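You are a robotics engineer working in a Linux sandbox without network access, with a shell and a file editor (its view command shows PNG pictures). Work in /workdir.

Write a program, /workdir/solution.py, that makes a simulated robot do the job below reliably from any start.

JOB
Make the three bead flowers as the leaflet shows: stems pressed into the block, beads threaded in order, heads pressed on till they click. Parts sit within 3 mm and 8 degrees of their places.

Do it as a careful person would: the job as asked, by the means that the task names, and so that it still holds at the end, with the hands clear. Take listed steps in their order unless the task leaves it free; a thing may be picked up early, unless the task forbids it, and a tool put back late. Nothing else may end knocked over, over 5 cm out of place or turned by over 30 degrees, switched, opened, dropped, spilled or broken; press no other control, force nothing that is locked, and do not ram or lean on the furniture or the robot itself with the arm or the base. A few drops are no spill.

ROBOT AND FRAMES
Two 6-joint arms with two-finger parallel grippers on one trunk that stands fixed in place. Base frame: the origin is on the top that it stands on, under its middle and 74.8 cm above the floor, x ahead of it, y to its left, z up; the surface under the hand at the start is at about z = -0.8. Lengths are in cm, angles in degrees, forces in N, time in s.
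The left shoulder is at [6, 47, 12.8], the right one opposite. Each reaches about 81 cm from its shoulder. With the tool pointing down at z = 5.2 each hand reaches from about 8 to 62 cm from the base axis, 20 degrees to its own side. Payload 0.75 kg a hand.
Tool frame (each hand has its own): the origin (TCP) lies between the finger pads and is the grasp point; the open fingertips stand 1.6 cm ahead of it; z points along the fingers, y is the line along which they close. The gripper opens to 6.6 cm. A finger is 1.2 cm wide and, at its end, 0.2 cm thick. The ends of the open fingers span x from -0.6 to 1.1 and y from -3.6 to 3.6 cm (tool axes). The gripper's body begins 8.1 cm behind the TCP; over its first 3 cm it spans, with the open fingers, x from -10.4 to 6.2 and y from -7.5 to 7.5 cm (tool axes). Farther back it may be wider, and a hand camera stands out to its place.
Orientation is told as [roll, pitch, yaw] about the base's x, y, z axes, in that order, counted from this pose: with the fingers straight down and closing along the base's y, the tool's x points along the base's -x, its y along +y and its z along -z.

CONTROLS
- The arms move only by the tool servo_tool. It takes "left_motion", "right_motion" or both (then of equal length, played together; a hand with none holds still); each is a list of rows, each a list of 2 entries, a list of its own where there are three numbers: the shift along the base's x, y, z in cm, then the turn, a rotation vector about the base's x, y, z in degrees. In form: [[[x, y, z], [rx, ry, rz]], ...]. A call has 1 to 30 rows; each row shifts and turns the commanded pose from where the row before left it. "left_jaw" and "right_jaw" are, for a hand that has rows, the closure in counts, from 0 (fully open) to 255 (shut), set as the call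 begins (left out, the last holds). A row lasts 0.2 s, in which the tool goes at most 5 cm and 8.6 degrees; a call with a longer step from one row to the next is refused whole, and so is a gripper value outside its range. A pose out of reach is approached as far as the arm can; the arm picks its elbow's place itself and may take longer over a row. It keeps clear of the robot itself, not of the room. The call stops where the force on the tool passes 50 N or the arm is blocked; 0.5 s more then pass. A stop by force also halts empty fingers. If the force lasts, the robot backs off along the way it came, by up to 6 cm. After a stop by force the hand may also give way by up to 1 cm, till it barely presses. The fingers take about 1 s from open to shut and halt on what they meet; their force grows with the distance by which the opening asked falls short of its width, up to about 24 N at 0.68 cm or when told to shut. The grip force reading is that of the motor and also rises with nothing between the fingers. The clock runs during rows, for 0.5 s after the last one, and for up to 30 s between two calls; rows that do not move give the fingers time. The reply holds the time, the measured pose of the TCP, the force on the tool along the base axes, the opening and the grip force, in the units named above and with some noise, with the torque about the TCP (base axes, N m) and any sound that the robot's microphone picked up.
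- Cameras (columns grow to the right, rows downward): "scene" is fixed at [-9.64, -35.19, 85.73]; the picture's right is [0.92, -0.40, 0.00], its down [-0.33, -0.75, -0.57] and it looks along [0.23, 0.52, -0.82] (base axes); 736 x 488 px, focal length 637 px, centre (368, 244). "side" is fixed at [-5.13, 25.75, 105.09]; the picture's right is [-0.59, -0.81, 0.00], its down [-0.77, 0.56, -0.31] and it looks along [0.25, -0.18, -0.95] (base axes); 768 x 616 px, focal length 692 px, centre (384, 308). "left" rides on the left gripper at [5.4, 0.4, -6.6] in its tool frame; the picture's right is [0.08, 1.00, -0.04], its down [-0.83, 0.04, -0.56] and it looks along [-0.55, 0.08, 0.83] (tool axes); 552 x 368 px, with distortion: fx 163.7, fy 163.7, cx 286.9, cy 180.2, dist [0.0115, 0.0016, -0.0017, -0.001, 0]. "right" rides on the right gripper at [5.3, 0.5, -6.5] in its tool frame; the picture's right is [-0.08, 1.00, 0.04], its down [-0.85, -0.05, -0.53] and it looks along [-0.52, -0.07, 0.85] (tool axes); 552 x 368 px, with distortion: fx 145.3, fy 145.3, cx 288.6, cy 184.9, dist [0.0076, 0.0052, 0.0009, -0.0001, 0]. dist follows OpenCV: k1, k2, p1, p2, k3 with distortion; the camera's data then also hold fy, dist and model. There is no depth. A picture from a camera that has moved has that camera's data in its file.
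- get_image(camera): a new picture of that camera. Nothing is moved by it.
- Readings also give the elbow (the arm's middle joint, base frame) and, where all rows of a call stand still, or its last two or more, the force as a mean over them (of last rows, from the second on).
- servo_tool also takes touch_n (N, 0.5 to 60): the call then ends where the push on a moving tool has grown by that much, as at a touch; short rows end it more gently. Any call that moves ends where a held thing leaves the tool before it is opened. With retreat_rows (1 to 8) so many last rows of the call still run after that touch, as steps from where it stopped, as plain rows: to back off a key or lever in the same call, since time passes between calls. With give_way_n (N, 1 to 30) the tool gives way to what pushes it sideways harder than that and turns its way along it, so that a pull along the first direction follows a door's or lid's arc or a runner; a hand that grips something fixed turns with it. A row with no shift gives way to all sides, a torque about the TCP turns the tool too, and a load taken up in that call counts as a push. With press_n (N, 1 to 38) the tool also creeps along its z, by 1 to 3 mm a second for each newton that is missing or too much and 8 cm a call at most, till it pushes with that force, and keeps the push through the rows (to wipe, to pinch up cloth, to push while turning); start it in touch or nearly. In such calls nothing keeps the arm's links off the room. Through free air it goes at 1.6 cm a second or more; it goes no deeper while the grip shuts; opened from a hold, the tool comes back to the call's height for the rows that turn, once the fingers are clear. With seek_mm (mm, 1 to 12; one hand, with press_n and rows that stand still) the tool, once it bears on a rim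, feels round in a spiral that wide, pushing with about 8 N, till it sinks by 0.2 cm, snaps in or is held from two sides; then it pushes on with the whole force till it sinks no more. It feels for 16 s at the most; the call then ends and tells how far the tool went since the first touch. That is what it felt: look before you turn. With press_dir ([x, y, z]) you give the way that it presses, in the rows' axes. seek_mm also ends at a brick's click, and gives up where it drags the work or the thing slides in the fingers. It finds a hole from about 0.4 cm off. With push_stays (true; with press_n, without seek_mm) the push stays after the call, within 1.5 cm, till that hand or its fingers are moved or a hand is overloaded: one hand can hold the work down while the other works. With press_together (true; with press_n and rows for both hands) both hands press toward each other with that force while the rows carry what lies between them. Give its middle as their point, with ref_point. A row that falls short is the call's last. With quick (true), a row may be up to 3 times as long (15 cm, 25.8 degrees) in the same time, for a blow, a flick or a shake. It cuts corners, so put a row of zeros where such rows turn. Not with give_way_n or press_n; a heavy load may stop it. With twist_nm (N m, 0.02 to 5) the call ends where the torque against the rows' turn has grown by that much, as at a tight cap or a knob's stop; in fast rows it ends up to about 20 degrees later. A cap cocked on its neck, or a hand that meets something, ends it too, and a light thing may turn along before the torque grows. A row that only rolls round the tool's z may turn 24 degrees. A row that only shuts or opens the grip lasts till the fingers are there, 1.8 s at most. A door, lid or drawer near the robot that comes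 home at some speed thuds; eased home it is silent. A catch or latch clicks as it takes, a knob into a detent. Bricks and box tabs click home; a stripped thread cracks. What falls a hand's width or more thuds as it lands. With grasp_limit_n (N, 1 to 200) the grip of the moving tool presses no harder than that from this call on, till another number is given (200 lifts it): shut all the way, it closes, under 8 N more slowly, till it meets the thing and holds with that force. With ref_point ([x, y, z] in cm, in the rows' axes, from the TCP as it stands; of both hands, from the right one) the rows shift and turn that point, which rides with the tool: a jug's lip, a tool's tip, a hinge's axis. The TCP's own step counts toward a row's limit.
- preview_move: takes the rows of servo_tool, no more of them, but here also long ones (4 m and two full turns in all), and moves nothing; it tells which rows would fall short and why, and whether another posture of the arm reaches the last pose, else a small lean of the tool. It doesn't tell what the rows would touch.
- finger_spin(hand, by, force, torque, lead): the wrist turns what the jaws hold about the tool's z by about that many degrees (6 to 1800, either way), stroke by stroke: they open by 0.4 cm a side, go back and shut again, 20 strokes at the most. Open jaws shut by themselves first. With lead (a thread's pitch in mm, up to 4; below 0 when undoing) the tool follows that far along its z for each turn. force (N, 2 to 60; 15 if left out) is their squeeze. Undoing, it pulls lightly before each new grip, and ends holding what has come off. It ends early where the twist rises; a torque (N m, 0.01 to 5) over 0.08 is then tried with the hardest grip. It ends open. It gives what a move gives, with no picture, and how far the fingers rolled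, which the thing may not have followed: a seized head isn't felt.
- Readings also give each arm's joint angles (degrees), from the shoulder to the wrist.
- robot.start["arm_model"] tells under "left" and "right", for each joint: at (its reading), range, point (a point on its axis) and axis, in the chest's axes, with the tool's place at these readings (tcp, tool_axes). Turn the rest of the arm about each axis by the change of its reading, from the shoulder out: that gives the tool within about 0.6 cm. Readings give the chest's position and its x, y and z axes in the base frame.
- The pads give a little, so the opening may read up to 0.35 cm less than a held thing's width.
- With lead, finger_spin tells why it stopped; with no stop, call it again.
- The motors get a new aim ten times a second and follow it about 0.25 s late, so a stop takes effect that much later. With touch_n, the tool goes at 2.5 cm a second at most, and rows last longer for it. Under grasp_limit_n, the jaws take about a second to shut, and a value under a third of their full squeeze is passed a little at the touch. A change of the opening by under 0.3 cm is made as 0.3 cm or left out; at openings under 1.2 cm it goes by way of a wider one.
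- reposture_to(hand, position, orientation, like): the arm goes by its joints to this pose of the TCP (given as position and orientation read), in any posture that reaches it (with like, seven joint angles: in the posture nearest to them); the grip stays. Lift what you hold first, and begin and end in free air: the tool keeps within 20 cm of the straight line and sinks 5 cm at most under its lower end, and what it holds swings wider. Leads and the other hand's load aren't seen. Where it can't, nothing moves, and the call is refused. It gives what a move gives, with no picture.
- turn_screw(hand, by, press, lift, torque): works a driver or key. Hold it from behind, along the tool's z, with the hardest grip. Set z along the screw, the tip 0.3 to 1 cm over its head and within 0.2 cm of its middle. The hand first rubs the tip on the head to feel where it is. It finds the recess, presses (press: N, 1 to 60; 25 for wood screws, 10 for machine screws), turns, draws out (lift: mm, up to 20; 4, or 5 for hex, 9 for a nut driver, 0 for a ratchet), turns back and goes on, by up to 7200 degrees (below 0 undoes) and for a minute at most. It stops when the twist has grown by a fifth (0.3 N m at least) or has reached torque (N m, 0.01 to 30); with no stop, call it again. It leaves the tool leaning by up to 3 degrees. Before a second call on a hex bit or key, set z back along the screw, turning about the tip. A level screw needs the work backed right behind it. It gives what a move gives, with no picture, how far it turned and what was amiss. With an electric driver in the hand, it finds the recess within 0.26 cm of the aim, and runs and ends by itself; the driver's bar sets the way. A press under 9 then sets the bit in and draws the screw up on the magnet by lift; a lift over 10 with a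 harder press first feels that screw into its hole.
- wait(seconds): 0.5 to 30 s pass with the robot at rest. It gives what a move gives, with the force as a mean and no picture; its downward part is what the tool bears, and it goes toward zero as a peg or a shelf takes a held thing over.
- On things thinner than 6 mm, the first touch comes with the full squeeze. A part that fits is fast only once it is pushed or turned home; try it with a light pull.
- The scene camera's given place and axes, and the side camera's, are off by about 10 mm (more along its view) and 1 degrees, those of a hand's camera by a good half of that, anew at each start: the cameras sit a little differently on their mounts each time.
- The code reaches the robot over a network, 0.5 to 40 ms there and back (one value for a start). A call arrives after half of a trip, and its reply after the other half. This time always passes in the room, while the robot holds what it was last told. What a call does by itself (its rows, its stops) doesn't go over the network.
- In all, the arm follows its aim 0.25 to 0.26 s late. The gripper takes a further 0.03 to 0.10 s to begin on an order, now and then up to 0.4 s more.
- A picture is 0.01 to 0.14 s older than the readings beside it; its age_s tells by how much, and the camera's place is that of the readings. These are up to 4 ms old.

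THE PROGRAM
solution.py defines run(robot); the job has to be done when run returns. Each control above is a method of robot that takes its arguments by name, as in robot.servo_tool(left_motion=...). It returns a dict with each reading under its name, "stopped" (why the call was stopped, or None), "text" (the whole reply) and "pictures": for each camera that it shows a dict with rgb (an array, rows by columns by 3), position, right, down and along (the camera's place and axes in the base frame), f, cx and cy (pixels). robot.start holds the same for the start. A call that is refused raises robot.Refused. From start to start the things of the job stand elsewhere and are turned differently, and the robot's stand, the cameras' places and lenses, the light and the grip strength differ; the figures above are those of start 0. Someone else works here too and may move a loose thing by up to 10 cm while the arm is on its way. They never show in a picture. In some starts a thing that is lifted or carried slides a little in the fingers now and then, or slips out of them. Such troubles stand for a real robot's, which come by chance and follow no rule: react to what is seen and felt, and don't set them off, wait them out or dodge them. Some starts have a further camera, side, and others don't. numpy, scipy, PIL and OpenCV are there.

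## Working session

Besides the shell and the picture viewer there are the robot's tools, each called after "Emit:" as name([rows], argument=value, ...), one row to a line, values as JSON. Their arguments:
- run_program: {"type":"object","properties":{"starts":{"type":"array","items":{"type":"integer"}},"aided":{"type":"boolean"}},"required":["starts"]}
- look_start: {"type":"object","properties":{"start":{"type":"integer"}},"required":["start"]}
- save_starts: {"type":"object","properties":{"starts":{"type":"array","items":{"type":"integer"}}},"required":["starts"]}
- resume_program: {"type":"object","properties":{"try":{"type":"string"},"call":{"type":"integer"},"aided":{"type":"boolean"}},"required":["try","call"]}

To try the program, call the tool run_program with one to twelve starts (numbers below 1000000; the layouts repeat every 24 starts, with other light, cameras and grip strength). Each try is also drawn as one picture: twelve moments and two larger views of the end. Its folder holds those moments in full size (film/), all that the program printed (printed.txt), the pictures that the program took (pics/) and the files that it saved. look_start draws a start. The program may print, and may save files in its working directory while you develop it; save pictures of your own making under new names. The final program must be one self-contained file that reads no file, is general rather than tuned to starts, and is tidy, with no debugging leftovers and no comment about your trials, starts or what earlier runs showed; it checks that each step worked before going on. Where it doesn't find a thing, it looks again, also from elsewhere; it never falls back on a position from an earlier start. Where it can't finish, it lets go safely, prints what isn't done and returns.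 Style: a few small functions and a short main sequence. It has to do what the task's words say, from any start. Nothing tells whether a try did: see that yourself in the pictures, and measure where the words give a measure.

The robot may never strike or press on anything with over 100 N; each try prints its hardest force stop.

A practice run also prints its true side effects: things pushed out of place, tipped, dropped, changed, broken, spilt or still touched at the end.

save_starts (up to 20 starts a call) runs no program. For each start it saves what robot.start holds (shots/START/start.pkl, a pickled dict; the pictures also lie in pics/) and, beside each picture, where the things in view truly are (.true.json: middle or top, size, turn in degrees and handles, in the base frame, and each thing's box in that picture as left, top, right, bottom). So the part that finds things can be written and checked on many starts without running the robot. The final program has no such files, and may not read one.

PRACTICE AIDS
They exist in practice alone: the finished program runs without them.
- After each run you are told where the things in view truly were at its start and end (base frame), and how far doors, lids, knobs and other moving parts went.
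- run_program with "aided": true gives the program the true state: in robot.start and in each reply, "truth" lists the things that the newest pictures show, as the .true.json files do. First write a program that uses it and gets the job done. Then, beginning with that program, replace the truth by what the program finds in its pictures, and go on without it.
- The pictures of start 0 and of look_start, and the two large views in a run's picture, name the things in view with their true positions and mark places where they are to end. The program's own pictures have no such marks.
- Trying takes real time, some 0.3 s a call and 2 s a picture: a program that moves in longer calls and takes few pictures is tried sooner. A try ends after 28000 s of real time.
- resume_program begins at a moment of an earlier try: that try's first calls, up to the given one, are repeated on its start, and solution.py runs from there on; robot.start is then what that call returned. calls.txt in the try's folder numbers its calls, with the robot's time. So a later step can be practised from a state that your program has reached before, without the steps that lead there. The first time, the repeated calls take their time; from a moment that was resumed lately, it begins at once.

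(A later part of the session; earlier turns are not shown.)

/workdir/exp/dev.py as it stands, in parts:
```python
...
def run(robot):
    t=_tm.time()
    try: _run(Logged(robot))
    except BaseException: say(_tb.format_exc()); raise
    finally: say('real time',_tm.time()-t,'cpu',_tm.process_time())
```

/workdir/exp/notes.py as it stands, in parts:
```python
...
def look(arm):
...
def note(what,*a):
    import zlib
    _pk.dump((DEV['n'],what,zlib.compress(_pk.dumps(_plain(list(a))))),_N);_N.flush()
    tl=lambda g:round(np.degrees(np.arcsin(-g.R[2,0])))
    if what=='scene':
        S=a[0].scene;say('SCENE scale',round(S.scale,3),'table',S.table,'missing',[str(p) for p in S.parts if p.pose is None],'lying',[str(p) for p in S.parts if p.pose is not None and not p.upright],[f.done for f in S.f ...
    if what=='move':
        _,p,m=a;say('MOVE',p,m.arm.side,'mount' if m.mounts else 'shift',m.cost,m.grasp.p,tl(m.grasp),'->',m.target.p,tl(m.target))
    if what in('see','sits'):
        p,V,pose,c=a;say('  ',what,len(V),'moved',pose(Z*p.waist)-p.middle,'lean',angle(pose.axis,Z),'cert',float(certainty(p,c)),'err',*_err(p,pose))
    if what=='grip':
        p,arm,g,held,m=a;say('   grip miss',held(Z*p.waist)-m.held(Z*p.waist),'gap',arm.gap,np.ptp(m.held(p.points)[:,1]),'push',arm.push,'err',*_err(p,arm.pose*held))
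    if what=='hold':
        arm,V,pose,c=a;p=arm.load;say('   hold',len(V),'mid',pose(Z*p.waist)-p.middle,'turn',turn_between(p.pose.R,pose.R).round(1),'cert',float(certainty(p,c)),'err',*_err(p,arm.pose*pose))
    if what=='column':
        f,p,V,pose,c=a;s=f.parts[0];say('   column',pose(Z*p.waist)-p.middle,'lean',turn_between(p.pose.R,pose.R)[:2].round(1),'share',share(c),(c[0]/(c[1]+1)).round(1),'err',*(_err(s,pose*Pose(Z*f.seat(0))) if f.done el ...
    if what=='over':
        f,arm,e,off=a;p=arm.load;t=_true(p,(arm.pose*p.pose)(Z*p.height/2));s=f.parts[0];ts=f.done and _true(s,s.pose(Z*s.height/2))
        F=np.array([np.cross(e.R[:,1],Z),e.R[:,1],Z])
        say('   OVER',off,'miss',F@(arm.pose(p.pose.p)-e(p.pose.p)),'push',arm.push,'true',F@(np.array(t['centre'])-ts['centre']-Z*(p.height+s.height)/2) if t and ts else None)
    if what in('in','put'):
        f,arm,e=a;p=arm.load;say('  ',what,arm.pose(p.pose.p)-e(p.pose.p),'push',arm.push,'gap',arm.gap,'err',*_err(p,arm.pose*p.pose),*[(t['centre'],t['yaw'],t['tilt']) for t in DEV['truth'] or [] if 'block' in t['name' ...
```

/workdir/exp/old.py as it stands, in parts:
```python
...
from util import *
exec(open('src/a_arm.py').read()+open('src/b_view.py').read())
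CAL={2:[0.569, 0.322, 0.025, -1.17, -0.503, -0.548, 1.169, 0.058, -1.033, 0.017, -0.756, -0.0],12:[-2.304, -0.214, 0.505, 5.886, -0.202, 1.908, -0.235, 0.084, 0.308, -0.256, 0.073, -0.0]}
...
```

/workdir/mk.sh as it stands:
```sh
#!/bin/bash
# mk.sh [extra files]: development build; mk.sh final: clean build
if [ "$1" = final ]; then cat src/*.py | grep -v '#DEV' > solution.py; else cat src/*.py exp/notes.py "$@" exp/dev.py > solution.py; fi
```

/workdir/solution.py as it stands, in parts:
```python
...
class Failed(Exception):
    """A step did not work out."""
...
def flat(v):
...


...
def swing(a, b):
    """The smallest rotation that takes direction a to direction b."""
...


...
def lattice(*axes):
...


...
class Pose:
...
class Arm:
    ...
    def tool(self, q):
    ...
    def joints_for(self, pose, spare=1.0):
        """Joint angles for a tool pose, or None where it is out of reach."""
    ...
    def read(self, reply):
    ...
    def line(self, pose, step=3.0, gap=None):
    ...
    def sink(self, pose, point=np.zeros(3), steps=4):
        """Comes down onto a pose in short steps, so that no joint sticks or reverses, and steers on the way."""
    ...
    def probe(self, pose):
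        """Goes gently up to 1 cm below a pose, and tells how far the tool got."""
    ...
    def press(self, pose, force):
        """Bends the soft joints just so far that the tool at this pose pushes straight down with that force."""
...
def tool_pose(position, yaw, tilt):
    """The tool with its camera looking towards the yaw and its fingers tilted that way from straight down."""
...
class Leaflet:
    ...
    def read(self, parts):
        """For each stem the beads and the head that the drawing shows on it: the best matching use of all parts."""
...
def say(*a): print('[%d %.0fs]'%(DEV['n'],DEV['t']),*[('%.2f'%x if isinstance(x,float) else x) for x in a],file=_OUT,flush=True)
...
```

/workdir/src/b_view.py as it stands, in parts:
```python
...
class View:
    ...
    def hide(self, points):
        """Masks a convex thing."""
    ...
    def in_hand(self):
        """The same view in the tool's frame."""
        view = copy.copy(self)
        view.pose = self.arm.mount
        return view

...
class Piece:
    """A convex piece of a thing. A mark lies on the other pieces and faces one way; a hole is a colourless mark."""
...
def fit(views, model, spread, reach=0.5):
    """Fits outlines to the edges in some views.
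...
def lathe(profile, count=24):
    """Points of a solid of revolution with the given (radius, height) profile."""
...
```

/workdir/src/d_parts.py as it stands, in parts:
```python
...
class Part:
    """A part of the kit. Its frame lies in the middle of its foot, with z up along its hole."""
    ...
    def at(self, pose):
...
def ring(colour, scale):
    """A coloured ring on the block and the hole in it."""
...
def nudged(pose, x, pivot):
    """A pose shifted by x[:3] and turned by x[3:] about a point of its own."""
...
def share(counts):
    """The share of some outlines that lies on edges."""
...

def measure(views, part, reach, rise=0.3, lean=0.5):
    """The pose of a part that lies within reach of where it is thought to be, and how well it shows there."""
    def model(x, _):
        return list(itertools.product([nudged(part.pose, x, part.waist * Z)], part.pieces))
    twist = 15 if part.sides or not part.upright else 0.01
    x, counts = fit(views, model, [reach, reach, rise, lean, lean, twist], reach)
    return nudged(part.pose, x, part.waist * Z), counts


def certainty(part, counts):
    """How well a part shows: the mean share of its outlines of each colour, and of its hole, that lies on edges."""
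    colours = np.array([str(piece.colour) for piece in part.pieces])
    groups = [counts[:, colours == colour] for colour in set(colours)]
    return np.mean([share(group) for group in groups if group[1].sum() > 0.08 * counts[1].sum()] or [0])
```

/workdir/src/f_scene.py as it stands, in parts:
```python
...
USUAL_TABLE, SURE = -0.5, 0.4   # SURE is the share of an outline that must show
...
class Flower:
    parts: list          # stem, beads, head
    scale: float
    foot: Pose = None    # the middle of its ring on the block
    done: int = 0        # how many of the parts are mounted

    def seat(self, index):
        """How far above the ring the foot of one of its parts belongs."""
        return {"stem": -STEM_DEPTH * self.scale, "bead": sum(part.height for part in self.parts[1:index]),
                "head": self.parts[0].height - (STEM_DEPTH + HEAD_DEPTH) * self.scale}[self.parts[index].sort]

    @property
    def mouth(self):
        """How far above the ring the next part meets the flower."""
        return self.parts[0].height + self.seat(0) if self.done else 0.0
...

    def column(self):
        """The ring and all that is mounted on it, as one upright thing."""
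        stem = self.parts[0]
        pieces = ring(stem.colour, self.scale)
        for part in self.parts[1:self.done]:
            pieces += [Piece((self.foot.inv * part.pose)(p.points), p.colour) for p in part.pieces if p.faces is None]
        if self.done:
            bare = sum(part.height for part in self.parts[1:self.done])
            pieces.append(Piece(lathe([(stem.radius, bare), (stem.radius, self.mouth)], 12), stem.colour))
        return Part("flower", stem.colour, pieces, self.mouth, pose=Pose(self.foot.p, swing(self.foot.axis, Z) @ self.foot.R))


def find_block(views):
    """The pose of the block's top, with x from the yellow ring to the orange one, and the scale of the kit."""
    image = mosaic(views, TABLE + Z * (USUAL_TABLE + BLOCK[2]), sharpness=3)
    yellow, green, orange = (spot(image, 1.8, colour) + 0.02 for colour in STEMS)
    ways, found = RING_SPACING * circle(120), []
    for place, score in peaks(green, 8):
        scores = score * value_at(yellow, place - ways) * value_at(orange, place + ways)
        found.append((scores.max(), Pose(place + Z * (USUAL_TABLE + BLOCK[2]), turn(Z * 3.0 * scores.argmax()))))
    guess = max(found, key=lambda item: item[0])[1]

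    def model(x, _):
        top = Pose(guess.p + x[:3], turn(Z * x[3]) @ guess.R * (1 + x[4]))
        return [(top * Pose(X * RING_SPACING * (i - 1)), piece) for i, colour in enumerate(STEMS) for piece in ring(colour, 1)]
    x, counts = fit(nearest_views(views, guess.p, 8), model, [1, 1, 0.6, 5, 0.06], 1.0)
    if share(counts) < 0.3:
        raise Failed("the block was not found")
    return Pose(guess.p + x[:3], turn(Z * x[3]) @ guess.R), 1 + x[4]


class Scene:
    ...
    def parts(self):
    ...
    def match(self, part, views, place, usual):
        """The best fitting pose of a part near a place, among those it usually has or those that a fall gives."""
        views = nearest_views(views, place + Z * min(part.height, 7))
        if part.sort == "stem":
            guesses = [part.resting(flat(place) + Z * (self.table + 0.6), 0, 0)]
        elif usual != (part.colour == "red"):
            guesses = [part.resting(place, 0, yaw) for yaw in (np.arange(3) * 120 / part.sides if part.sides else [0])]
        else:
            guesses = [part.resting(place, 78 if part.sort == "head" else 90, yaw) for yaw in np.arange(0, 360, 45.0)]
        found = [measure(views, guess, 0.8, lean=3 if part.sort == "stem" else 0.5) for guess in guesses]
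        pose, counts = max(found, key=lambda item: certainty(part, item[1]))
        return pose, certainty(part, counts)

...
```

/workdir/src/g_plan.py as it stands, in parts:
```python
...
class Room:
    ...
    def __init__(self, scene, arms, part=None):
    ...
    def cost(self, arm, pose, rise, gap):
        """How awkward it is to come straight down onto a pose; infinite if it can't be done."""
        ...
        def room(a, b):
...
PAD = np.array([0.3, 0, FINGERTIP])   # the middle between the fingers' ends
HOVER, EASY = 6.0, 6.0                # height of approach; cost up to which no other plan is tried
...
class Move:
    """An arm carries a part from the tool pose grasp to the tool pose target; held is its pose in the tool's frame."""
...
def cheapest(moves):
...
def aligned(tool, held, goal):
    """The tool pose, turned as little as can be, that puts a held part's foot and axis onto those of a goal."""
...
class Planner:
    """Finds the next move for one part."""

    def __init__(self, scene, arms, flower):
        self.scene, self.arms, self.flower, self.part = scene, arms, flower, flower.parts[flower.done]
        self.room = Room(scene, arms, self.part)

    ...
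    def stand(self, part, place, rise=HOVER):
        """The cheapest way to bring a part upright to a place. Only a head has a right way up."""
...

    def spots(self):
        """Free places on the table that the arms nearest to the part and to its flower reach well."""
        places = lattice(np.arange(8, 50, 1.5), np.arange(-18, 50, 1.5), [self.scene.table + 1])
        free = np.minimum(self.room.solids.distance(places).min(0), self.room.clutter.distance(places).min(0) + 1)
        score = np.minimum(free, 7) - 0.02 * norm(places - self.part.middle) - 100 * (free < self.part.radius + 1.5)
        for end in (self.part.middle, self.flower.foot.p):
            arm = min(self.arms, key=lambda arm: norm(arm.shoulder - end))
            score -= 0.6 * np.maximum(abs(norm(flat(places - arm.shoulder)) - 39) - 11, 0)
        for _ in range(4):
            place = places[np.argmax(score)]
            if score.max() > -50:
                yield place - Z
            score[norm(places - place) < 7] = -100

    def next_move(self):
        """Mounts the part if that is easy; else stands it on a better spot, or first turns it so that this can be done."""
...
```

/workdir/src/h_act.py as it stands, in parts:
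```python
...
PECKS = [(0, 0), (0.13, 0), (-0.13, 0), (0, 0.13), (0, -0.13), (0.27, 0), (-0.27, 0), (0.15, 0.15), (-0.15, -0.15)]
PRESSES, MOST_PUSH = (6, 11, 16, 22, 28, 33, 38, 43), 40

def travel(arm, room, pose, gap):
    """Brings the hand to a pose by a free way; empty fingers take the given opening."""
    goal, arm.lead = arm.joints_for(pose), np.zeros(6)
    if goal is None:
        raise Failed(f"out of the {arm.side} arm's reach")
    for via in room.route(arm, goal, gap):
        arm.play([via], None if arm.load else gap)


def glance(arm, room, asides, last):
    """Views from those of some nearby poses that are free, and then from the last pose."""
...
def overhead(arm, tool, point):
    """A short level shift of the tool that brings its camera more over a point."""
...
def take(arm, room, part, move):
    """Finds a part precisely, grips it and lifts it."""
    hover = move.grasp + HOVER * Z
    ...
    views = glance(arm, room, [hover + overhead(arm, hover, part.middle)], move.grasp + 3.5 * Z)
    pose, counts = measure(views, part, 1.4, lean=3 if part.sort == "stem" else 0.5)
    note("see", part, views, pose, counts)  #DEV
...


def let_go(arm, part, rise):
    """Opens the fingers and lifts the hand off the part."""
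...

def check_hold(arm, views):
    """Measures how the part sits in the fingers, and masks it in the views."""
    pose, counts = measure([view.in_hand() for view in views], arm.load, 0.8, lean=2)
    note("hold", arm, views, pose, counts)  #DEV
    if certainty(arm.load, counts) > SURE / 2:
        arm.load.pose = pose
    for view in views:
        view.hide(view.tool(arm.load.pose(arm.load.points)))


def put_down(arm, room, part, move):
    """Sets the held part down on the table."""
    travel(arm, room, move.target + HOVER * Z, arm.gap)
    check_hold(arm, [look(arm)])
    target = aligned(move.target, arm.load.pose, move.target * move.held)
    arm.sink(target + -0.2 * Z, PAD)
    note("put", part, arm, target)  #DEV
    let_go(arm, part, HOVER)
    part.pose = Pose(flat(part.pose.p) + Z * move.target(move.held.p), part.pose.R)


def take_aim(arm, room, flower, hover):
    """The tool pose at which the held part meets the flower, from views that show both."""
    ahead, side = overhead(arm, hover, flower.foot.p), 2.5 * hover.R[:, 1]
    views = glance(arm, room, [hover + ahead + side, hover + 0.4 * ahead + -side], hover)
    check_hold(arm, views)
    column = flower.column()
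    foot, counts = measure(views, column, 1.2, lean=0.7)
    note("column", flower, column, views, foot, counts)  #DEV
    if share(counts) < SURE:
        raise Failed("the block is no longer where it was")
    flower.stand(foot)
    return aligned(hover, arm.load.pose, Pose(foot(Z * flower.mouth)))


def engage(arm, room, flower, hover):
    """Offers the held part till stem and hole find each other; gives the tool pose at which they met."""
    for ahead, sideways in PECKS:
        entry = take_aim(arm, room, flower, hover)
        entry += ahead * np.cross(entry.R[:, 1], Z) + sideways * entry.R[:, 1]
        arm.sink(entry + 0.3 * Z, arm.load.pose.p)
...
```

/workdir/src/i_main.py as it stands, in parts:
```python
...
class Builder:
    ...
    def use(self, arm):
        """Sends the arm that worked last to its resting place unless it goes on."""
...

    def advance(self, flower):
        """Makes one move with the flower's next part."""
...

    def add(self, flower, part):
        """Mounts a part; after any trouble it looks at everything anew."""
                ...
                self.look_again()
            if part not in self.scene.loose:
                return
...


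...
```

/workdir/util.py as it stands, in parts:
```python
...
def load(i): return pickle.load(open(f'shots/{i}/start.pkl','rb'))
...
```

Emit:
run_program(starts=[81,75], aided=true)

```text
start 81: the program crashed; ended at 100 s after 85 calls; force stops 0; side effects: fl short is still touched; picture: runs/023_start81/film.png
truly, at the start (base frame, cm): flower block middle [18.7, 21.6, 1.0], turned -106.0 degrees; round bead middle [34.7, 20.9, 0.4], turned 147.0 degrees; disc bead middle [31.1, 11.9, -0.1], turned 31.0 degrees; round bead middle [48.4, 53.9, 0.4], turned -104.0 degrees; cube bead middle [8.2, 10.7, 0.3], turned -99.0 degrees; round bead middle [31.3, 6.3, 0.4], turned 1.0 degrees; barrel bead middle [43.9, 37.5, 0.6], turned 174.0 degrees; disc bead middle [25.9, 40.5, -0.1], turned -17.0 degrees; round bead middle [42.6, 17.2, 0.4], turned -24.0 degrees; barrel bead middle [49.6, 12.5, 0.6], turned -150.0 degrees; round bead middle [54.3, 52.0, 0.4], turned -59.0 degrees; cube bead middle [36.5, 1.2, 0.3], turned 167.0 degrees; round bead middle [29.7, -5.7, 0.4], turned 85.0 degrees; short stem middle [21.7, 55.5, 4.8], turned 94.0 degrees; forget-me-not head middle [28.3, 47.6, 0.8], turned -152.0 degrees; long stem middle [33.8, 60.7, 7.3], turned -66.0 degrees
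truly, at the end (base frame, cm): flower block middle [19.0, 20.9, 1.0], turned -110.0 degrees; round bead middle [34.7, 20.9, 0.4], turned 147.0 degrees; disc bead middle [31.1, 11.9, -0.1], turned 31.0 degrees; round bead middle [48.4, 53.9, 0.4], turned -104.0 degrees; cube bead middle [8.2, 10.7, 0.3], turned -99.0 degrees; round bead middle [31.3, 6.3, 0.4], turned 1.0 degrees; barrel bead middle [43.9, 37.5, 0.6], turned 174.0 degrees; disc bead middle [25.9, 40.5, -0.1], turned -17.0 degrees; round bead middle [42.6, 17.2, 0.4], turned -24.0 degrees; barrel bead middle [49.6, 12.5, 0.6], turned -150.0 degrees; round bead middle [54.3, 52.0, 0.4], turned -59.0 degrees; cube bead middle [36.5, 1.2, 0.3], turned 167.0 degrees; round bead middle [29.7, -5.7, 0.4], turned 85.0 degrees; short stem middle [21.7, 27.9, 5.4], turned -23.0 degrees; forget-me-not head middle [28.3, 47.6, 0.8], turned -152.0 degrees; long stem middle [33.4, 60.6, 7.3], turned -66.0 degrees
Traceback (most recent call last):
  File "solution.py", line 1525, in run
    try: _run(Logged(robot))
         ~~~~^^^^^^^^^^^^^^^
  File "solution.py", line 1447, in run
    builder.add(flower, part)
    ~~~~~~~~~~~^^^^^^^^^^^^^^
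  File "solution.py", line 1430, in add
    self.advance(flower)
    ~~~~~~~~~~~~^^^^^^^^
  File "solution.py", line 1422, in advance
    mount(move.arm, planner.room, flower, move)
    ~~~~~^^^^^^^^^^^^^^^^^^^^^^^^^^^^^^^^^^^^^^
  File "solution.py", line 1346, in mount
    click_home(arm, end)
    ~~~~~~~~~~^^^^^^^^^^
  File "solution.py", line 1333, in click_home
    raise Failed(f"the {arm.load} did not click")
<run_path>.Failed: the yellow stem did not click

start 75: the program crashed; ended at 155 s after 140 calls; force stops 0; side effects: fl medium is still touched; picture: runs/023_start75/film.png
truly, at the start (base frame, cm): flower block middle [36.2, 21.4, 0.9], turned 168.0 degrees; round bead middle [40.3, 40.3, 0.3], turned 8.0 degrees; disc bead middle [18.4, 3.7, -0.2], turned -74.0 degrees; round bead middle [46.2, -1.4, 0.3], turned 96.0 degrees; cube bead middle [37.3, -7.8, 0.2], turned 119.0 degrees; round bead middle [26.2, 11.4, 0.3], turned 149.0 degrees; barrel bead middle [10.8, -5.4, 0.5], turned 93.0 degrees; disc bead middle [18.2, 60.7, -0.2], turned -39.0 degrees; round bead middle [23.9, 40.8, 0.3], turned 11.0 degrees; barrel bead middle [7.5, 29.3, 0.5], turned 154.0 degrees; round bead middle [17.2, 13.1, 0.3], turned 142.0 degrees; cube bead middle [38.7, 12.4, 0.2], turned 10.0 degrees; round bead middle [30.9, 33.0, 0.3], turned -64.0 degrees; short stem middle [29.8, 55.5, 4.6], turned -80.0 degrees; forget-me-not head middle [36.4, 47.1, 0.7], turned -136.0 degrees; long stem middle [41.2, 61.9, 7.1], turned -60.0 degrees
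truly, at the end (base frame, cm): flower block middle [36.5, 21.2, 0.9], turned 168.0 degrees; round bead middle [40.3, 40.3, 0.3], turned 8.0 degrees; disc bead middle [18.4, 3.7, -0.2], turned -74.0 degrees; round bead middle [46.2, -1.4, 0.3], turned 96.0 degrees; cube bead middle [37.3, -7.8, 0.2], turned 119.0 degrees; round bead middle [26.2, 11.4, 0.3], turned 149.0 degrees; barrel bead middle [10.8, -5.4, 0.5], turned 93.0 degrees; disc bead middle [18.2, 60.7, -0.2], turned -39.0 degrees; round bead middle [23.9, 40.8, 0.3], turned 11.0 degrees; barrel bead middle [7.5, 29.3, 0.5], turned 154.0 degrees; round bead middle [17.2, 13.1, 0.3], turned 142.0 degrees; cube bead middle [38.7, 12.4, 0.2], turned 10.0 degrees; round bead middle [30.9, 33.0, 0.3], turned -64.0 degrees; short stem middle [43.8, 19.6, 5.1], turned -154.0 degrees; forget-me-not head middle [36.4, 47.1, 0.7], turned -136.0 degrees; long stem middle [40.5, 61.7, 7.1], turned -60.0 degrees
Traceback (most recent call last):
  File "solution.py", line 1525, in run
    try: _run(Logged(robot))
         ~~~~^^^^^^^^^^^^^^^
  File "solution.py", line 1447, in run
    builder.add(flower, part)
    ~~~~~~~~~~~^^^^^^^^^^^^^^
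  File "solution.py", line 1430, in add
    self.advance(flower)
    ~~~~~~~~~~~~^^^^^^^^
  File "solution.py", line 1422, in advance
    mount(move.arm, planner.room, flower, move)
    ~~~~~^^^^^^^^^^^^^^^^^^^^^^^^^^^^^^^^^^^^^^
  File "solution.py", line 1346, in mount
    click_home(arm, end)
    ~~~~~~~~~~^^^^^^^^^^
  File "solution.py", line 1333, in click_home
    raise Failed(f"the {arm.load} did not click")
<run_path>.Failed: the orange stem did not click
```

```bash
cd /workdir && sed -i 's/    except BaseException: say(_tb.format_exc()); raise/    except Exception as e: say("CRASH",_tb.format_exc()[-500:] if not isinstance(e,Failed) else e)/' exp/dev.py && cat runs/023_start81/out.txt | grep -v '^ ' | sed -n '/SCENE/,$p'; cat runs/023_start75/out.txt | grep -v '^ '| sed -n '/SCENE/,$p'
```

```text
[46 52s] SCENE scale 1.08 table -0.67 missing [] lying ['red head'] [0, 0, 0]
[46 52s] MOVE yellow stem left mount 1.50 [21.83 55.54  8.31] 0 -> [20.91 28.49  8.84] 0
[52 70s]    see 2 moved [ 0.05 -0.02 -0.  ] lean 0.98 cert 0.80 err [-0.03 -0.12 -0.03] 0
[58 76s]    grip miss [-0.06  0.05 -0.12] gap 0.50 0.64 push 1.30 err [-0.03 -0.02 -0.03] 0
[66 84s]    hold 3 mid [-0.08  0.01  0.11] turn [-0.1 -0.1  0.8] cert 0.94 err [-0.07 -0.21 -0.21] 0
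[66 84s]    column [-0.01 -0.01  0.1 ] lean [-0. -0.] share 0.69 [0.7 0.9] err
[71 88s]    OVER (0, 0) miss [-0.   -0.02  0.27] push 2.50 true None
[72 89s]       probe 0.10 [ 0.01  0.01 -0.01] 2.50
[73 89s]       probe 0.40 [ 0.05 -0.01 -0.38] 2.50
[74 90s]       probe 0.70 [ 0.06 -0.02 -0.65] 2.20
[75 91s]       probe 1.00 [ 0.07 -0.02 -0.95] 1.50
[77 93s]       press 6 5.00 [-0.02  0.08 -0.21]
[78 94s]       press 11 14.70 [ 0.02  0.09 -0.24]
[79 94s]       press 16 16.90 [ 0.02  0.08 -0.24]
[80 95s]       press 22 20.80 [ 0.    0.13 -0.39]
[81 96s]       press 28 20.90 [-0.13  0.19 -0.82]
[82 97s]       press 33 20.40 [-0.19  0.26 -1.43]
[83 98s]       press 38 19.60 [-0.3   0.37 -2.12]
[84 99s]       press 43 16.20 [-0.76  1.02 -3.52]
[85 100s] TROUBLE with the yellow stem: the yellow stem did not click
[85 100s] Traceback (most recent call last):
<run_path>.Failed: the yellow stem did not click

[85 100s] real time 126.14 cpu 15.39
[46 54s] SCENE scale 1.07 table -0.92 missing [] lying ['red head'] [0, 0, 0]
[46 54s] MOVE yellow stem left mount 1.51 [29.36 55.8   7.92] 0 -> [43.31 19.91  8.52] 0
[50 71s]    see 1 moved [ 0.06 -0.02 -0.05] lean 0.31 cert 0.74 err [-0.66  0.21 -0.24] 0
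[56 77s]    grip miss [-0.09  0.08 -0.03] gap 0.49 0.62 push 1.60 err [-0.66  0.31 -0.24] 1
[64 86s]    hold 3 mid [-0.04  0.01 -0.06] turn [-0.1 -0.2  3.3] cert 0.95 err [-0.33  0.25 -0.19] 0
[64 86s]    column [-0.03 -0.01  0.1 ] lean [-0. -0.] share 0.83 [0.8 1. ] err
[69 90s]    OVER (0, 0) miss [0.01 0.07 0.33] push 2.50 true None
[70 91s]       probe 0.10 [-0.06  0.01 -0.07] 2.40
[71 92s]       probe 0.40 [-0.06  0.04 -0.19] 6.90
[72 93s]       probe 0.70 [ 0.03 -0.07 -0.26] 10.80
[73 93s]       probe 1.00 [ 0.15 -0.16 -0.27] 12.30
[80 99s]    hold 3 mid [ 0.27 -0.04 -0.02] turn [-0.1  0.1  0.9] cert 0.94 err [-0.43  0.34 -0.1 ] 3
[80 99s]    column [-0.03 -0.02  0.03] lean [-0. -0.] share 0.75 [0.7 0.9] err
[85 103s]    OVER (0.13, 0) miss [-0.01  0.02  0.27] push 1.80 true None
[86 104s]       probe 0.10 [-0.06  0.07  0.05] 2.40
[87 105s]       probe 0.40 [-0.05  0.06 -0.42] 2.60
[88 106s]       probe 0.70 [-0.06  0.07 -0.65] 2.20
[89 106s]       probe 1.00 [ 0.    0.04 -1.05] 2.50
[91 108s]       press 6 7.30 [-0.07  0.1  -0.15]
[92 109s]       press 11 13.80 [-0.06  0.08 -0.17]
[93 110s]       press 16 18.40 [-0.06  0.09 -0.18]
[94 111s]       press 22 24.20 [-0.05  0.11 -0.2 ]
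[95 112s]       press 28 26.20 [-0.06  0.13 -0.29]
[96 113s]       press 33 25.80 [-0.23  0.25 -0.96]
[97 114s]    !! ['heard: snap']
[97 114s]       press 38 26.50 [-0.31  0.3  -2.15]
[98 115s]    in [ 0.06  0.04 -2.1 ] push 0.20 gap 0.51 err [-0.63  0.44 -2.06] 0 ([36.5, 21.2, 0.9], 168.0, 0)
[101 117s]    sits 1 moved [ 0.15 -0.11  0.02] lean 0.04 cert 0.66 err [-0.61  0.38  0.06] 0
[101 117s] MOVE orange stem left mount 1.50 [35.11 58.99 11.6 ] 0 -> [28.59 22.83 12.26] 1
[107 124s]    see 2 moved [-0.38 -0.07 -0.02] lean 0.16 cert 0.84 err [nan nan nan] None
[113 130s]    grip miss [ 0.04 -0.05 -0.05] gap 0.49 0.73 push 1.80 err [nan nan nan] None
[121 139s]    hold 3 mid [-0.25  0.12  0.01] turn [ 0.6  0.4 -3.9] cert 0.95 err [nan nan nan] None
[121 139s]    column [ 0.3  -0.09  0.01] lean [-0. -0.] share 0.67 [0.6 1. ] err
[126 143s]    OVER (0, 0) miss [-0.01  0.03  0.17] push 2.20 true None
[127 144s]       probe 0.10 [ 0.05 -0.   -0.12] 2.20
[128 145s]       probe 0.40 [ 0.06  0.   -0.39] 2.90
[129 145s]       probe 0.70 [ 0.07  0.   -0.66] 1.90
[130 146s]       probe 1.00 [ 0.05  0.03 -0.95] 2.40
[132 148s]       press 6 5.20 [-0.02  0.14 -0.09]
[133 149s]       press 11 15.60 [-0.    0.14 -0.13]
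[134 150s]       press 16 21.40 [ 0.03  0.1  -0.16]
[135 151s]       press 22 23.50 [ 0.04  0.08 -0.17]
[136 152s]       press 28 26.20 [-0.01  0.12 -0.23]
[137 153s]       press 33 26.90 [-0.03  0.14 -0.4 ]
[138 154s]       press 38 26.80 [-0.06  0.16 -0.86]
[139 154s]       press 43 27.50 [-0.27  0.33 -1.83]
[140 156s] TROUBLE with the orange stem: the orange stem did not click
[140 156s] Traceback (most recent call last):
<run_path>.Failed: the orange stem did not click

[140 156s] real time 183.23 cpu 15.99
```

```bash
cd /workdir && python - <<'E'
p='src/h_act.py';s=open(p).read()
s=s.replace('PRESSES, MOST_PUSH = (6, 11, 16, 22, 28, 33, 38, 43), 40','GRIPPED_PUSH, MOST_PUSH = 16, 40   # the hardest push on a part in the fingers, and with shut fingertips')
s=s[:s.index('def check_hold')]+'''def check_hold(arm, views):
    """Measures how the part sits in the fingers, and masks it in the views."""
    part = arm.load.at(arm.pose * arm.load.pose)
    pose, counts = measure([view.in_hand() for view in views], part, 0.8, [0.2, 0.2, 0.2, 2, 2])
    note("hold", arm, views, pose, counts)  #DEV
    if certainty(part, counts) > SURE / 2:
        arm.load.pose = arm.pose.inv * pose
    for view in views:
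        view.hide(view.tool(arm.load.pose(part.points)))


def put_down(arm, room, part, move):
    """Sets the held part down on the table."""
    travel(arm, room, move.target + HOVER * Z, arm.gap)
    check_hold(arm, [look(arm)])
    target = aligned(move.target, arm.load.pose, move.target * move.held)
    arm.sink(target + -0.2 * Z, PAD)
    note("put", part, arm, target)  #DEV
    let_go(arm, part, HOVER)
    part.pose = Pose(flat(part.pose.p) + Z * move.target(move.held.p), part.pose.R)


def find_flower(arm, room, flower, hover):
    """Measures a flower, and the part that is held over it, from three sides."""
    ahead, side = overhead(arm, hover, flower.foot.p), 2.5 * hover.R[:, 1]
    views = glance(arm, room, [hover + ahead + side, hover + 0.4 * ahead + -side], hover)
    if arm.load:
        check_hold(arm, views)
    foot, counts = measure(views, flower.column(), 1.2, [1, 1, 0.3, 1, 1])
    note("column", flower, flower.column(), views, foot, counts)  #DEV
    if share(counts) < SURE:
        raise Failed("the block is no longer where it was")
    flower.stand(foot)
    return views


def engage(arm, room, flower, hover):
    """Offers the held part till stem and hole find each other; gives the tool pose at which they met."""
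    for ahead, sideways in PECKS:
        find_flower(arm, room, flower, hover)
        entry = aligned(hover, arm.load.pose, Pose(flower.foot(Z * flower.mouth)))
        entry += ahead * np.cross(entry.R[:, 1], Z) + sideways * entry.R[:, 1]
        arm.sink(entry + 0.3 * Z, arm.load.pose.p)
        note("over", flower, arm, entry, (ahead, sideways))  #DEV
        if arm.probe(entry) > 0.45:
            return entry
        arm.line(entry + 4 * Z, 1.5)
    raise Failed(f"the {arm.load} does not go on")


def push(arm, pose, most):
    """Pushes down harder and harder, and tells whether something clicked."""
    for force in np.arange(6, most + 6, 5):
        if "snap" not in arm.heard and arm.push < most and arm.pose.p[2] > pose.p[2] - 1:
            arm.press(pose + Z * (arm.pose.p - pose.p), force)
            say("      press", force, arm.push, arm.pose.p - pose.p)  #DEV
    arm.press(pose + Z * (arm.pose.p - pose.p), 0)
    return "snap" in arm.heard


def mount(arm, room, flower, move):
    """Adds the held part to its flower and looks whether it sits there."""
    part, depth = flower.parts[flower.done], flower.depth
    hover = move.target + (depth + 4) * Z
    travel(arm, room, hover, arm.gap)
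    end = engage(arm, room, flower, hover) + -depth * Z
    if part.sort == "head":
        push(arm, end, GRIPPED_PUSH)
    else:
        arm.line(end, 0.7)
    note("in", flower, arm, end)  #DEV
    let_go(arm, part, depth + 4)
    flower.add(firm=part.sort == "bead" or "snap" in arm.heard)
    views = [look(arm)]
    foot, counts = measure(views, flower.column(), 0.8, [0.5, 0.5, 0.2, 1, 1])
    note("sits", flower, flower.column(), views, foot, counts)  #DEV


def press_home(arm, room, flower, move):
    """Presses the part that was mounted last with shut fingertips till it clicks."""
    part, hover = flower.parts[flower.done - 1], move.target + 4 * Z
    travel(arm, room, hover, 0)
    views = find_flower(arm, room, flower, hover)
    top = (measure(views, part, 0.8)[0] if part.sort == "head" else part.pose)(Z * part.height)
    touch = move.target + (top - move.target(PAD))
    arm.sink(touch + 0.2 * Z, PAD)
    arm.line(touch + -0.2 * Z)
    flower.firm = push(arm, touch, MOST_PUSH)
    arm.line(hover)
'''
s=s.replace('''    goal, arm.lead = arm.joints_for(pose), np.zeros(6)''','''    goal, arm.lead, arm.heard = arm.joints_for(pose), np.zeros(6), ""''')
s=s.replace('''measure(views, part, 1.4, lean=3 if part.sort == "stem" else 0.5)''','''measure(views, part, 1.4)''')
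open(p,'w').write(s)

p='src/d_parts.py';s=open(p).read()
old=s[s.index('def measure'):s.index('def certainty')]
s=s.replace(old,'''def measure(views, part, reach, spread=None):
    """The pose of a part that lies within reach of where it is thought to be, and how well its pieces show there.

    spread tells by how much it may be shifted along x, y, z and tipped about x, y.
    """
    def model(x, _):
        return list(itertools.product([nudged(part.pose, x, part.waist * Z)], part.pieces))
    lean, twist = 3 if part.sort == "stem" else 0.5, 15 if part.sides or not part.upright else 0.01
    x, counts = fit(views, model, [*(spread or (reach, reach, 0.3, lean, lean)), twist], reach)
    return nudged(part.pose, x, part.waist * Z), counts


''')
open(p,'w').write(s)

p='src/b_view.py';s=open(p).read()
s=s.replace('''        """The same view in the tool's frame."""''','''        """The view as if it had ridden along with the hand since, like the part that the hand holds."""''').replace("view.pose = self.arm.mount\n","view.pose = self.arm.pose * self.arm.mount\n")
open(p,'w').write(s)

p='src/f_scene.py';s=open(p).read()
s=s.replace('''measure(views, guess, 0.8, lean=3 if part.sort == "stem" else 0.5)''','measure(views, guess, 0.8)')
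s=s.replace('''    done: int = 0        # how many of the parts are mounted
''','''    done: int = 0        # how many of the parts are mounted
    firm: bool = True    # false while the last of them has yet to click
''')
old=s[s.index('    def column(self)'):s.index('def find_block')]
s=s.replace(old,'''    def add(self, firm):
        self.done, self.firm = self.done + 1, firm
        self.stand(self.foot)

    def column(self):
        """The ring and all that is mounted on it, as one upright thing."""
        stem, pieces = self.parts[0], ring(self.parts[0].colour, self.scale)
        for part in self.parts[1:self.done]:
            pieces += [Piece((self.foot.inv * part.pose)(p.points), p.colour) for p in part.pieces if p.faces is None]
        if 0 < self.done < len(self.parts):
            bare = sum(part.height for part in self.parts[1:self.done])
            pieces.append(Piece(lathe([(stem.radius, bare), (stem.radius, self.mouth)], 12), stem.colour))
        return Part("flower", stem.colour, pieces, self.mouth, pose=Pose(self.foot.p, swing(self.foot.axis, Z) @ self.foot.R))


''')
open(p,'w').write(s)

p='src/g_plan.py';s=open(p).read()
s=s.replace('''    def __init__(self, scene, arms, flower):
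        self.scene, self.arms, self.flower, self.part = scene, arms, flower, flower.parts[flower.done]
''','''    def __init__(self, scene, arms, flower, part):
        self.scene, self.arms, self.flower, self.part = scene, arms, flower, part
''')
s=s.replace('''    def spots(self):''','''    def press(self):
        """The cheapest way to set shut fingertips on top of the part."""
        top = self.part.pose(Z * self.part.height)
        tools = [(tool_pose(top, yaw, tilt) * Pose(-PAD), tilt) for yaw, tilt in lattice(range(0, 360, 20), [-15, 0, 10, 20])]
        return cheapest(Move(self.room.cost(arm, tool, 4, 0) + (tilt / 10) ** 2, arm, target=tool)
                        for arm in self.arms for tool, tilt in tools)

    def spots(self):''')
open(p,'w').write(s)

p='src/i_main.py';s=open(p).read()
old=s[s.index('    def advance'):s.index('    def add')]
s=s.replace(old,'''    def advance(self, flower, part):
        """Makes one move with a part."""
        planner = Planner(self.scene, self.arms, flower, part)
        move = planner.next_move() if flower.firm else planner.press()
        note("move", self, part, move)  #DEV
        self.use(move.arm)
        if not flower.firm:
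            return press_home(move.arm, planner.room, flower, move)
        take(move.arm, planner.room, part, move)
        if move.mounts:
            mount(move.arm, planner.room, flower, move)
        else:
            put_down(move.arm, planner.room, part, move)

''').replace("self.advance(flower)","self.advance(flower, part)").replace("if part not in self.scene.loose:","if flower.firm and part not in self.scene.loose:")
open(p,'w').write(s)

p='exp/notes.py';s=open(p).read()
s=s.replace("m.cost,m.grasp.p,tl(m.grasp),","m.cost,*((m.grasp.p,tl(m.grasp)) if m.grasp else ['PRESS']),").replace("what in('see','sits')","what=='see'").replace("if what=='column':","if what in('column','sits'):").replace("say('   column',","say('  ',what,")
s=s.replace("arm,V,pose,c=a;p=arm.load;","arm,V,pose,c=a;p=arm.load;pose=arm.pose.inv*pose;")
open(p,'w').write(s)
E
./mk.sh; python -m py_compile solution.py
```

```text
(no output)
```

Emit:
run_program(starts=[81,75], aided=true)

```text
start 81: the program ran to its end; ended at 174 s after 171 calls; force stops 0; side effects: the hand isn't clear of fl long; picture: runs/024_start81/film.png
truly, at the start (base frame, cm): flower block middle [18.7, 21.6, 1.0], turned -106.0 degrees; round bead middle [34.7, 20.9, 0.4], turned 147.0 degrees; disc bead middle [31.1, 11.9, -0.1], turned 31.0 degrees; round bead middle [48.4, 53.9, 0.4], turned -104.0 degrees; cube bead middle [8.2, 10.7, 0.3], turned -99.0 degrees; round bead middle [31.3, 6.3, 0.4], turned 1.0 degrees; barrel bead middle [43.9, 37.5, 0.6], turned 174.0 degrees; disc bead middle [25.9, 40.5, -0.1], turned -17.0 degrees; round bead middle [42.6, 17.2, 0.4], turned -24.0 degrees; barrel bead middle [49.6, 12.5, 0.6], turned -150.0 degrees; round bead middle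 [54.3, 52.0, 0.4], turned -59.0 degrees; cube bead middle [36.5, 1.2, 0.3], turned 167.0 degrees; round bead middle [29.7, -5.7, 0.4], turned 85.0 degrees; short stem middle [21.7, 55.5, 4.8], turned 94.0 degrees; forget-me-not head middle [28.3, 47.6, 0.8], turned -152.0 degrees; long stem middle [33.8, 60.7, 7.3], turned -66.0 degrees
truly, at the end (base frame, cm): flower block middle [18.7, 21.6, 1.0], turned -106.0 degrees; round bead middle [34.7, 20.9, 0.4], turned 147.0 degrees; disc bead middle [31.1, 11.9, -0.1], turned 31.0 degrees; round bead middle [48.4, 53.9, 0.4], turned -104.0 degrees; cube bead middle [8.2, 10.7, 0.3], turned -99.0 degrees; round bead middle [31.3, 6.3, 0.4], turned 1.0 degrees; barrel bead middle [43.9, 37.5, 0.6], turned 174.0 degrees; disc bead middle [25.9, 40.5, -0.1], turned -17.0 degrees; round bead middle [42.6, 17.2, 0.4], turned -24.0 degrees; barrel bead middle [49.6, 12.5, 0.6], turned -150.0 degrees; round bead middle [54.3, 52.0, 0.4], turned -59.0 degrees; cube bead middle [36.5, 1.2, 0.3], turned 167.0 degrees; round bead middle [29.7, -5.7, 0.4], turned 85.0 degrees; short stem middle [20.8, 28.8, 5.2], turned 44.0 degrees; forget-me-not head middle [28.3, 47.6, 0.8], turned -152.0 degrees; long stem middle [33.2, 60.5, 7.3], turned -66.0 degrees

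start 75: the program ran to its end; ended at 336 s after 362 calls; force stops 0; side effects: none; picture: runs/024_start75/film.png
truly, at the start (base frame, cm): flower block middle [36.2, 21.4, 0.9], turned 168.0 degrees; round bead middle [40.3, 40.3, 0.3], turned 8.0 degrees; disc bead middle [18.4, 3.7, -0.2], turned -74.0 degrees; round bead middle [46.2, -1.4, 0.3], turned 96.0 degrees; cube bead middle [37.3, -7.8, 0.2], turned 119.0 degrees; round bead middle [26.2, 11.4, 0.3], turned 149.0 degrees; barrel bead middle [10.8, -5.4, 0.5], turned 93.0 degrees; disc bead middle [18.2, 60.7, -0.2], turned -39.0 degrees; round bead middle [23.9, 40.8, 0.3], turned 11.0 degrees; barrel bead middle [7.5, 29.3, 0.5], turned 154.0 degrees; round bead middle [17.2, 13.1, 0.3], turned 142.0 degrees; cube bead middle [38.7, 12.4, 0.2], turned 10.0 degrees; round bead middle [30.9, 33.0, 0.3], turned -64.0 degrees; short stem middle [29.8, 55.5, 4.6], turned -80.0 degrees; forget-me-not head middle [36.4, 47.1, 0.7], turned -136.0 degrees; long stem middle [41.2, 61.9, 7.1], turned -60.0 degrees
truly, at the end (base frame, cm): flower block middle [36.2, 21.4, 0.9], turned 168.0 degrees; round bead middle [40.3, 40.3, 0.3], turned 8.0 degrees; disc bead middle [18.4, 3.7, -0.2], turned -74.0 degrees; round bead middle [46.2, -1.4, 0.3], turned 96.0 degrees; cube bead middle [37.3, -7.8, 0.2], turned 119.0 degrees; round bead middle [26.2, 11.4, 0.3], turned 149.0 degrees; barrel bead middle [10.8, -5.4, 0.5], turned 93.0 degrees; disc bead middle [18.2, 60.7, -0.2], turned -39.0 degrees; round bead middle [23.9, 40.8, 0.3], turned 11.0 degrees; barrel bead middle [7.5, 29.3, 0.5], turned 154.0 degrees; round bead middle [17.2, 13.1, 0.3], turned 142.0 degrees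; cube bead middle [38.7, 12.4, 0.2], turned 10.0 degrees; round bead middle [30.9, 33.0, 0.3], turned -64.0 degrees; short stem middle [43.5, 19.8, 5.1], turned -145.0 degrees; forget-me-not head middle [36.4, 47.1, 0.7], turned -136.0 degrees; long stem middle [40.7, 61.7, 7.1], turned -61.0 degrees
```

```bash
cd /workdir && tail -n +3 runs/024_start81/out.txt | grep -v probe | cut -c1-150; echo; grep -v probe runs/024_start75/out.txt | sed -n '9,200p'| grep -E 'press|OVER|TROUB|MOVE|hold|grip|see' | cut -c1-150
```

```text
[46 52s]    white head [[43.35, 37.25, 0.36, 0.57], [40.69, 11.98, 0.86, 0.42], [42.48, 34.28, 0.08, 0.26]]
[46 52s]    orange bead [[25.89, 40.34, 0.92, 0.8], [31.02, 11.77, 0.92, 0.78], [34.66, -29.55, 0.31, 0.39], [37.03, -19.0, 0.23, 0.38]]
[46 52s]    orange bead [[31.02, 11.77, 0.92, 0.78], [34.66, -29.55, 0.31, 0.39], [37.03, -19.0, 0.23, 0.38]]
[46 52s]    purple bead [[36.49, 1.01, 0.85, 1.25], [8.16, 10.61, 0.7, 1.24]]
[46 52s]    green bead [[31.21, 6.15, 0.91, 1.4], [29.63, -5.76, 0.9, 1.33], [34.62, 20.8, 0.91, 1.32]]
[46 52s]    pink bead [[48.47, 53.86, 0.84, 1.12], [54.48, 52.05, 0.76, 1.06]]
[46 52s]    green bead [[29.63, -5.76, 0.9, 1.33], [34.62, 20.8, 0.91, 1.32]]
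[46 52s] wall 63.52 65.02 0.6911886
[46 52s] SCENE scale 1.08 table -0.77 missing [] lying ['red head'] [0, 0, 0]
[46 52s] MOVE yellow stem left mount 1.50 [21.85 55.56  8.23] 0 -> [20.93 28.48  8.75] 0
[52 71s]    see 2 moved [ 0.05 -0.02  0.03] lean 0.94 cert 0.79 err [-0.02 -0.09 -0.09] 0
[58 77s]    grip miss [-0.05  0.05 -0.04] gap 0.50 0.65 push 2.00 err [-0.02  0.01 -0.09] 0
[66 85s]    hold 3 mid [-0.02  0.03  0.08] turn [ 0.1 -0.3  0. ] cert 0.95 err [-0.01 -0.26 -0.21] 0
[66 85s]    column [-0.01  0.01  0.13] lean [-0. -0.] share 0.70 [0.7 0.9] err
[71 89s]    OVER (0, 0) miss [ 0.02 -0.04  0.29] push 2.50 true None
[76 92s]    in [ 0.06 -0.02  0.01] push 1.30 gap 0.50 err [-0.04 -0.17 -0.24] 1 ([18.7, 21.6, 1.0], -106.0, 0)
[79 95s]    sits [-0.08 -0.01 -0.  ] lean [ 0.1 -0.4] share 0.80 [1.  0.2 0.8] err [-0.12 -0.08 -0.05] 0
[79 95s] MOVE yellow stem left shift 0.75 PRESS -> [20.87 28.46 11.85] 0
[86 100s]    column [-0.03 -0.07 -0.05] lean [ 0.4 -0.2] share 0.83 [1.  0.3 0.8] err [-0.09 -0.12 -0.11] 0
[93 106s]       press 6 8.50 [ 0.01 -0.09  0.16]
[94 107s]       press 11 14.90 [0.03 0.06 0.16]
[95 108s]       press 16 19.80 [-0.    0.07  0.15]
[96 108s]    !! ['heard: snap']
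[96 108s]       press 21 23.50 [-0.04  0.07  0.05]
[98 110s] MOVE orange stem left mount 1.64 [27.8  57.81 11.93] 0 -> [16.56 13.9  12.52] 0
[103 115s]    see 2 moved [-0.11 -0.11  0.02] lean 1.87 cert 0.86 err [nan nan nan] None
[109 120s]    grip miss [ 0.02  0.04 -0.08] gap 0.52 0.67 push 1.60 err [nan nan nan] None
[117 129s]    hold 3 mid [-0.04  0.01  0.05] turn [-0.  1. -0.] cert 0.95 err [nan nan nan] None
[117 129s]    column [-0.01  0.02  0.04] lean [-0. -0.] share 0.81 [0.8 0.9] err
[122 133s]    OVER (0, 0) miss [-0.08 -0.12  0.31] push 2.90 true None
[133 141s]    hold 3 mid [-0.05 -0.01  0.02] turn [ 0.   1.3 -0. ] cert 0.95 err [nan nan nan] None
[133 141s]    column [0.01 0.01 0.03] lean [ 0. -0.] share 0.81 [0.8 0.9] err
[138 145s]    OVER (0.13, 0) miss [0.01 0.04 0.23] push 1.80 true None
[143 149s]    in [ 0.57 -1.45  1.55] push 19.80 gap 0.53 err [nan nan nan] None ([18.7, 21.6, 1.0], -106.0, 0)
[146 152s]    sits [-0.05 -0.07 -0.  ] lean [ 0.2 -0.3] share 0.87 [1.  0.9 0.8] err [nan nan nan] None
[146 152s] MOVE orange stem left shift 0.75 PRESS -> [16.5  13.92 15.56] 0
[153 157s]    column [-0.03 -0.12 -0.07] lean [ 0.5 -0.3] share 0.85 [1.  0.5 0.8] err [nan nan nan] None
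[160 163s]       press 6 9.30 [0.09 0.15 0.1 ]
[161 164s]       press 11 13.70 [0.13 0.06 0.08]
[162 164s]       press 16 20.40 [0.13 0.05 0.08]
[163 165s]       press 21 22.80 [0.13 0.13 0.07]
[164 166s]    !! ['heard: snap']
[164 166s]       press 26 26.30 [0.08 0.1  0.  ]
[166 168s] MOVE green stem left mount 2.15 [34.17 60.2  13.23] -10 -> [18.76 21.07 13.71] -9
[171 174s]    see 2 moved [-0.85 -0.09 -0.03] lean 2.54 cert 0.36 err [-0.41 -0.01 -0.08] 0
[171 174s] TROUBLE with the green stem: the green stem is no longer where it was
[171 174s] CRASH the green stem is no longer where it was
[171 174s] real time 213.41 cpu 17.25

[46 54s] MOVE yellow stem left mount 1.51 [29.34 55.81  7.97] 0 -> [43.3  19.96  8.54] 0
[50 71s]    see 1 moved [ 0.04  0.02 -0.04] lean 0.29 cert 0.70 err [-0.71  0.26 -0.18] 0
[56 77s]    grip miss [-0.07 -0.    0.03] gap 0.49 0.60 push 1.80 err [-0.71  0.26 -0.18] 0
[64 86s]    hold 3 mid [-0.08  0.01 -0.03] turn [-0.3 -0.9 -0. ] cert 0.95 err [-0.28  0.31 -0.16] 0
[69 90s]    OVER (0, 0) miss [ 0.05 -0.02  0.38] push 2.70 true None
[80 99s]    hold 3 mid [ 0.13 -0.02  0.07] turn [-0.1  0.8 -0. ] cert 0.95 err [-0.37  0.31 -0.29] 2
[85 103s]    OVER (0.13, 0) miss [-0.01 -0.03  0.29] push 1.10 true None
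[93 110s] MOVE yellow stem left shift 0.75 PRESS -> [43.3  19.97 11.55] 0
[107 122s]       press 6 13.20 [ 0.03 -0.    0.06]
[108 123s]       press 11 16.30 [-0.06  0.07  0.05]
[109 124s]       press 16 20.20 [-0.08  0.07  0.04]
[110 124s]       press 21 21.40 [-0.1   0.05  0.03]
[111 125s]       press 26 31.30 [-0.07  0.06 -0.09]
[113 127s] MOVE orange stem left mount 1.51 [35.09 59.   11.62] 0 -> [28.59 22.87 12.27] 1
[118 133s]    see 2 moved [-0.28  0.02  0.01] lean 0.34 cert 0.83 err [nan nan nan] None
[124 138s]    grip miss [ 0.03 -0.04 -0.17] gap 0.49 0.77 push 2.60 err [nan nan nan] None
[132 147s]    hold 3 mid [-0.1   0.07  0.01] turn [ 0.6 -0.3 -0. ] cert 0.95 err [nan nan nan] None
[137 151s]    OVER (0, 0) miss [-0.05  0.06  0.17] push 2.20 true None
[148 160s]    hold 3 mid [-0.    0.    0.03] turn [ 0.3  2.  -0. ] cert 0.91 err [nan nan nan] None
[153 164s]    OVER (0.13, 0) miss [ 0.07 -0.14  0.37] push 1.80 true None
[164 173s]    hold 3 mid [-0.04  0.    0.02] turn [-0.1  1.1 -0. ] cert 0.94 err [nan nan nan] None
[169 177s]    OVER (-0.13, 0) miss [-0.1  -0.03  0.27] push 1.60 true None
[180 185s]    hold 3 mid [0.03 0.   0.01] turn [ 0.  2. -0.] cert 0.94 err [nan nan nan] None
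[185 190s]    OVER (0, 0.13) miss [-0.02 -0.03  0.34] push 2.00 true None
[196 198s]    hold 3 mid [ 0.06 -0.01  0.1 ] turn [-0.2  1.2 -0. ] cert 0.94 err [nan nan nan] None
[201 203s]    OVER (0, -0.13) miss [ 0.07 -0.    0.23] push 2.10 true None
[209 209s] MOVE orange stem left shift 0.75 PRESS -> [28.63 22.88 15.33] 0
[223 221s]       press 6 1.30 [-0.    0.08 -0.92]
[224 222s]       press 11 2.70 [-0.22  0.29 -1.84]
[226 224s] MOVE orange stem left shift 0.75 PRESS -> [28.66 22.97 15.37] 0
[240 235s]       press 6 2.30 [-0.23  0.12 -0.46]
[241 236s]       press 11 2.90 [-0.35  0.28 -1.23]
[243 238s] MOVE orange stem left shift 0.75 PRESS -> [28.64 22.95 15.35] 0
[257 249s]       press 6 1.80 [-0.23  0.21 -0.65]
[258 250s]       press 11 1.50 [-0.35  0.35 -1.52]
[260 252s] MOVE orange stem left shift 0.75 PRESS -> [28.71 23.02 15.31] 0
[274 263s]       press 6 2.40 [-0.05  0.09 -0.42]
[275 264s]       press 11 1.20 [-0.16  0.23 -1.23]
[277 266s] MOVE orange stem left shift 0.75 PRESS -> [28.64 22.96 15.35] 0
[291 277s]       press 6 0.30 [-0.16  0.11 -0.71]
[292 278s]       press 11 2.20 [-0.31  0.27 -1.47]
[294 280s] MOVE orange stem left shift 0.75 PRESS -> [28.63 22.92 15.35] 0
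[308 291s]       press 6 2.10 [-0.11  0.27 -0.89]
[309 292s]       press 11 1.40 [-0.17  0.41 -1.72]
[311 294s] MOVE orange stem left shift 0.75 PRESS -> [28.65 22.93 15.32] 0
[325 305s]       press 6 1.00 [-0.14  0.06 -0.56]
[326 306s]       press 11 2.00 [-0.31  0.19 -1.33]
[328 308s] MOVE orange stem left shift 0.75 PRESS -> [28.65 22.98 15.33] 0
[342 319s]       press 6 2.20 [-0.09  0.12 -0.8 ]
[343 320s]       press 11 3.00 [-0.23  0.27 -1.65]
[345 322s] MOVE orange stem left shift 0.75 PRESS -> [28.64 22.99 15.34] 0
[359 333s]       press 6 2.70 [-0.17  0.21 -0.62]
[360 334s]       press 11 3.40 [-0.28  0.33 -1.42]
```

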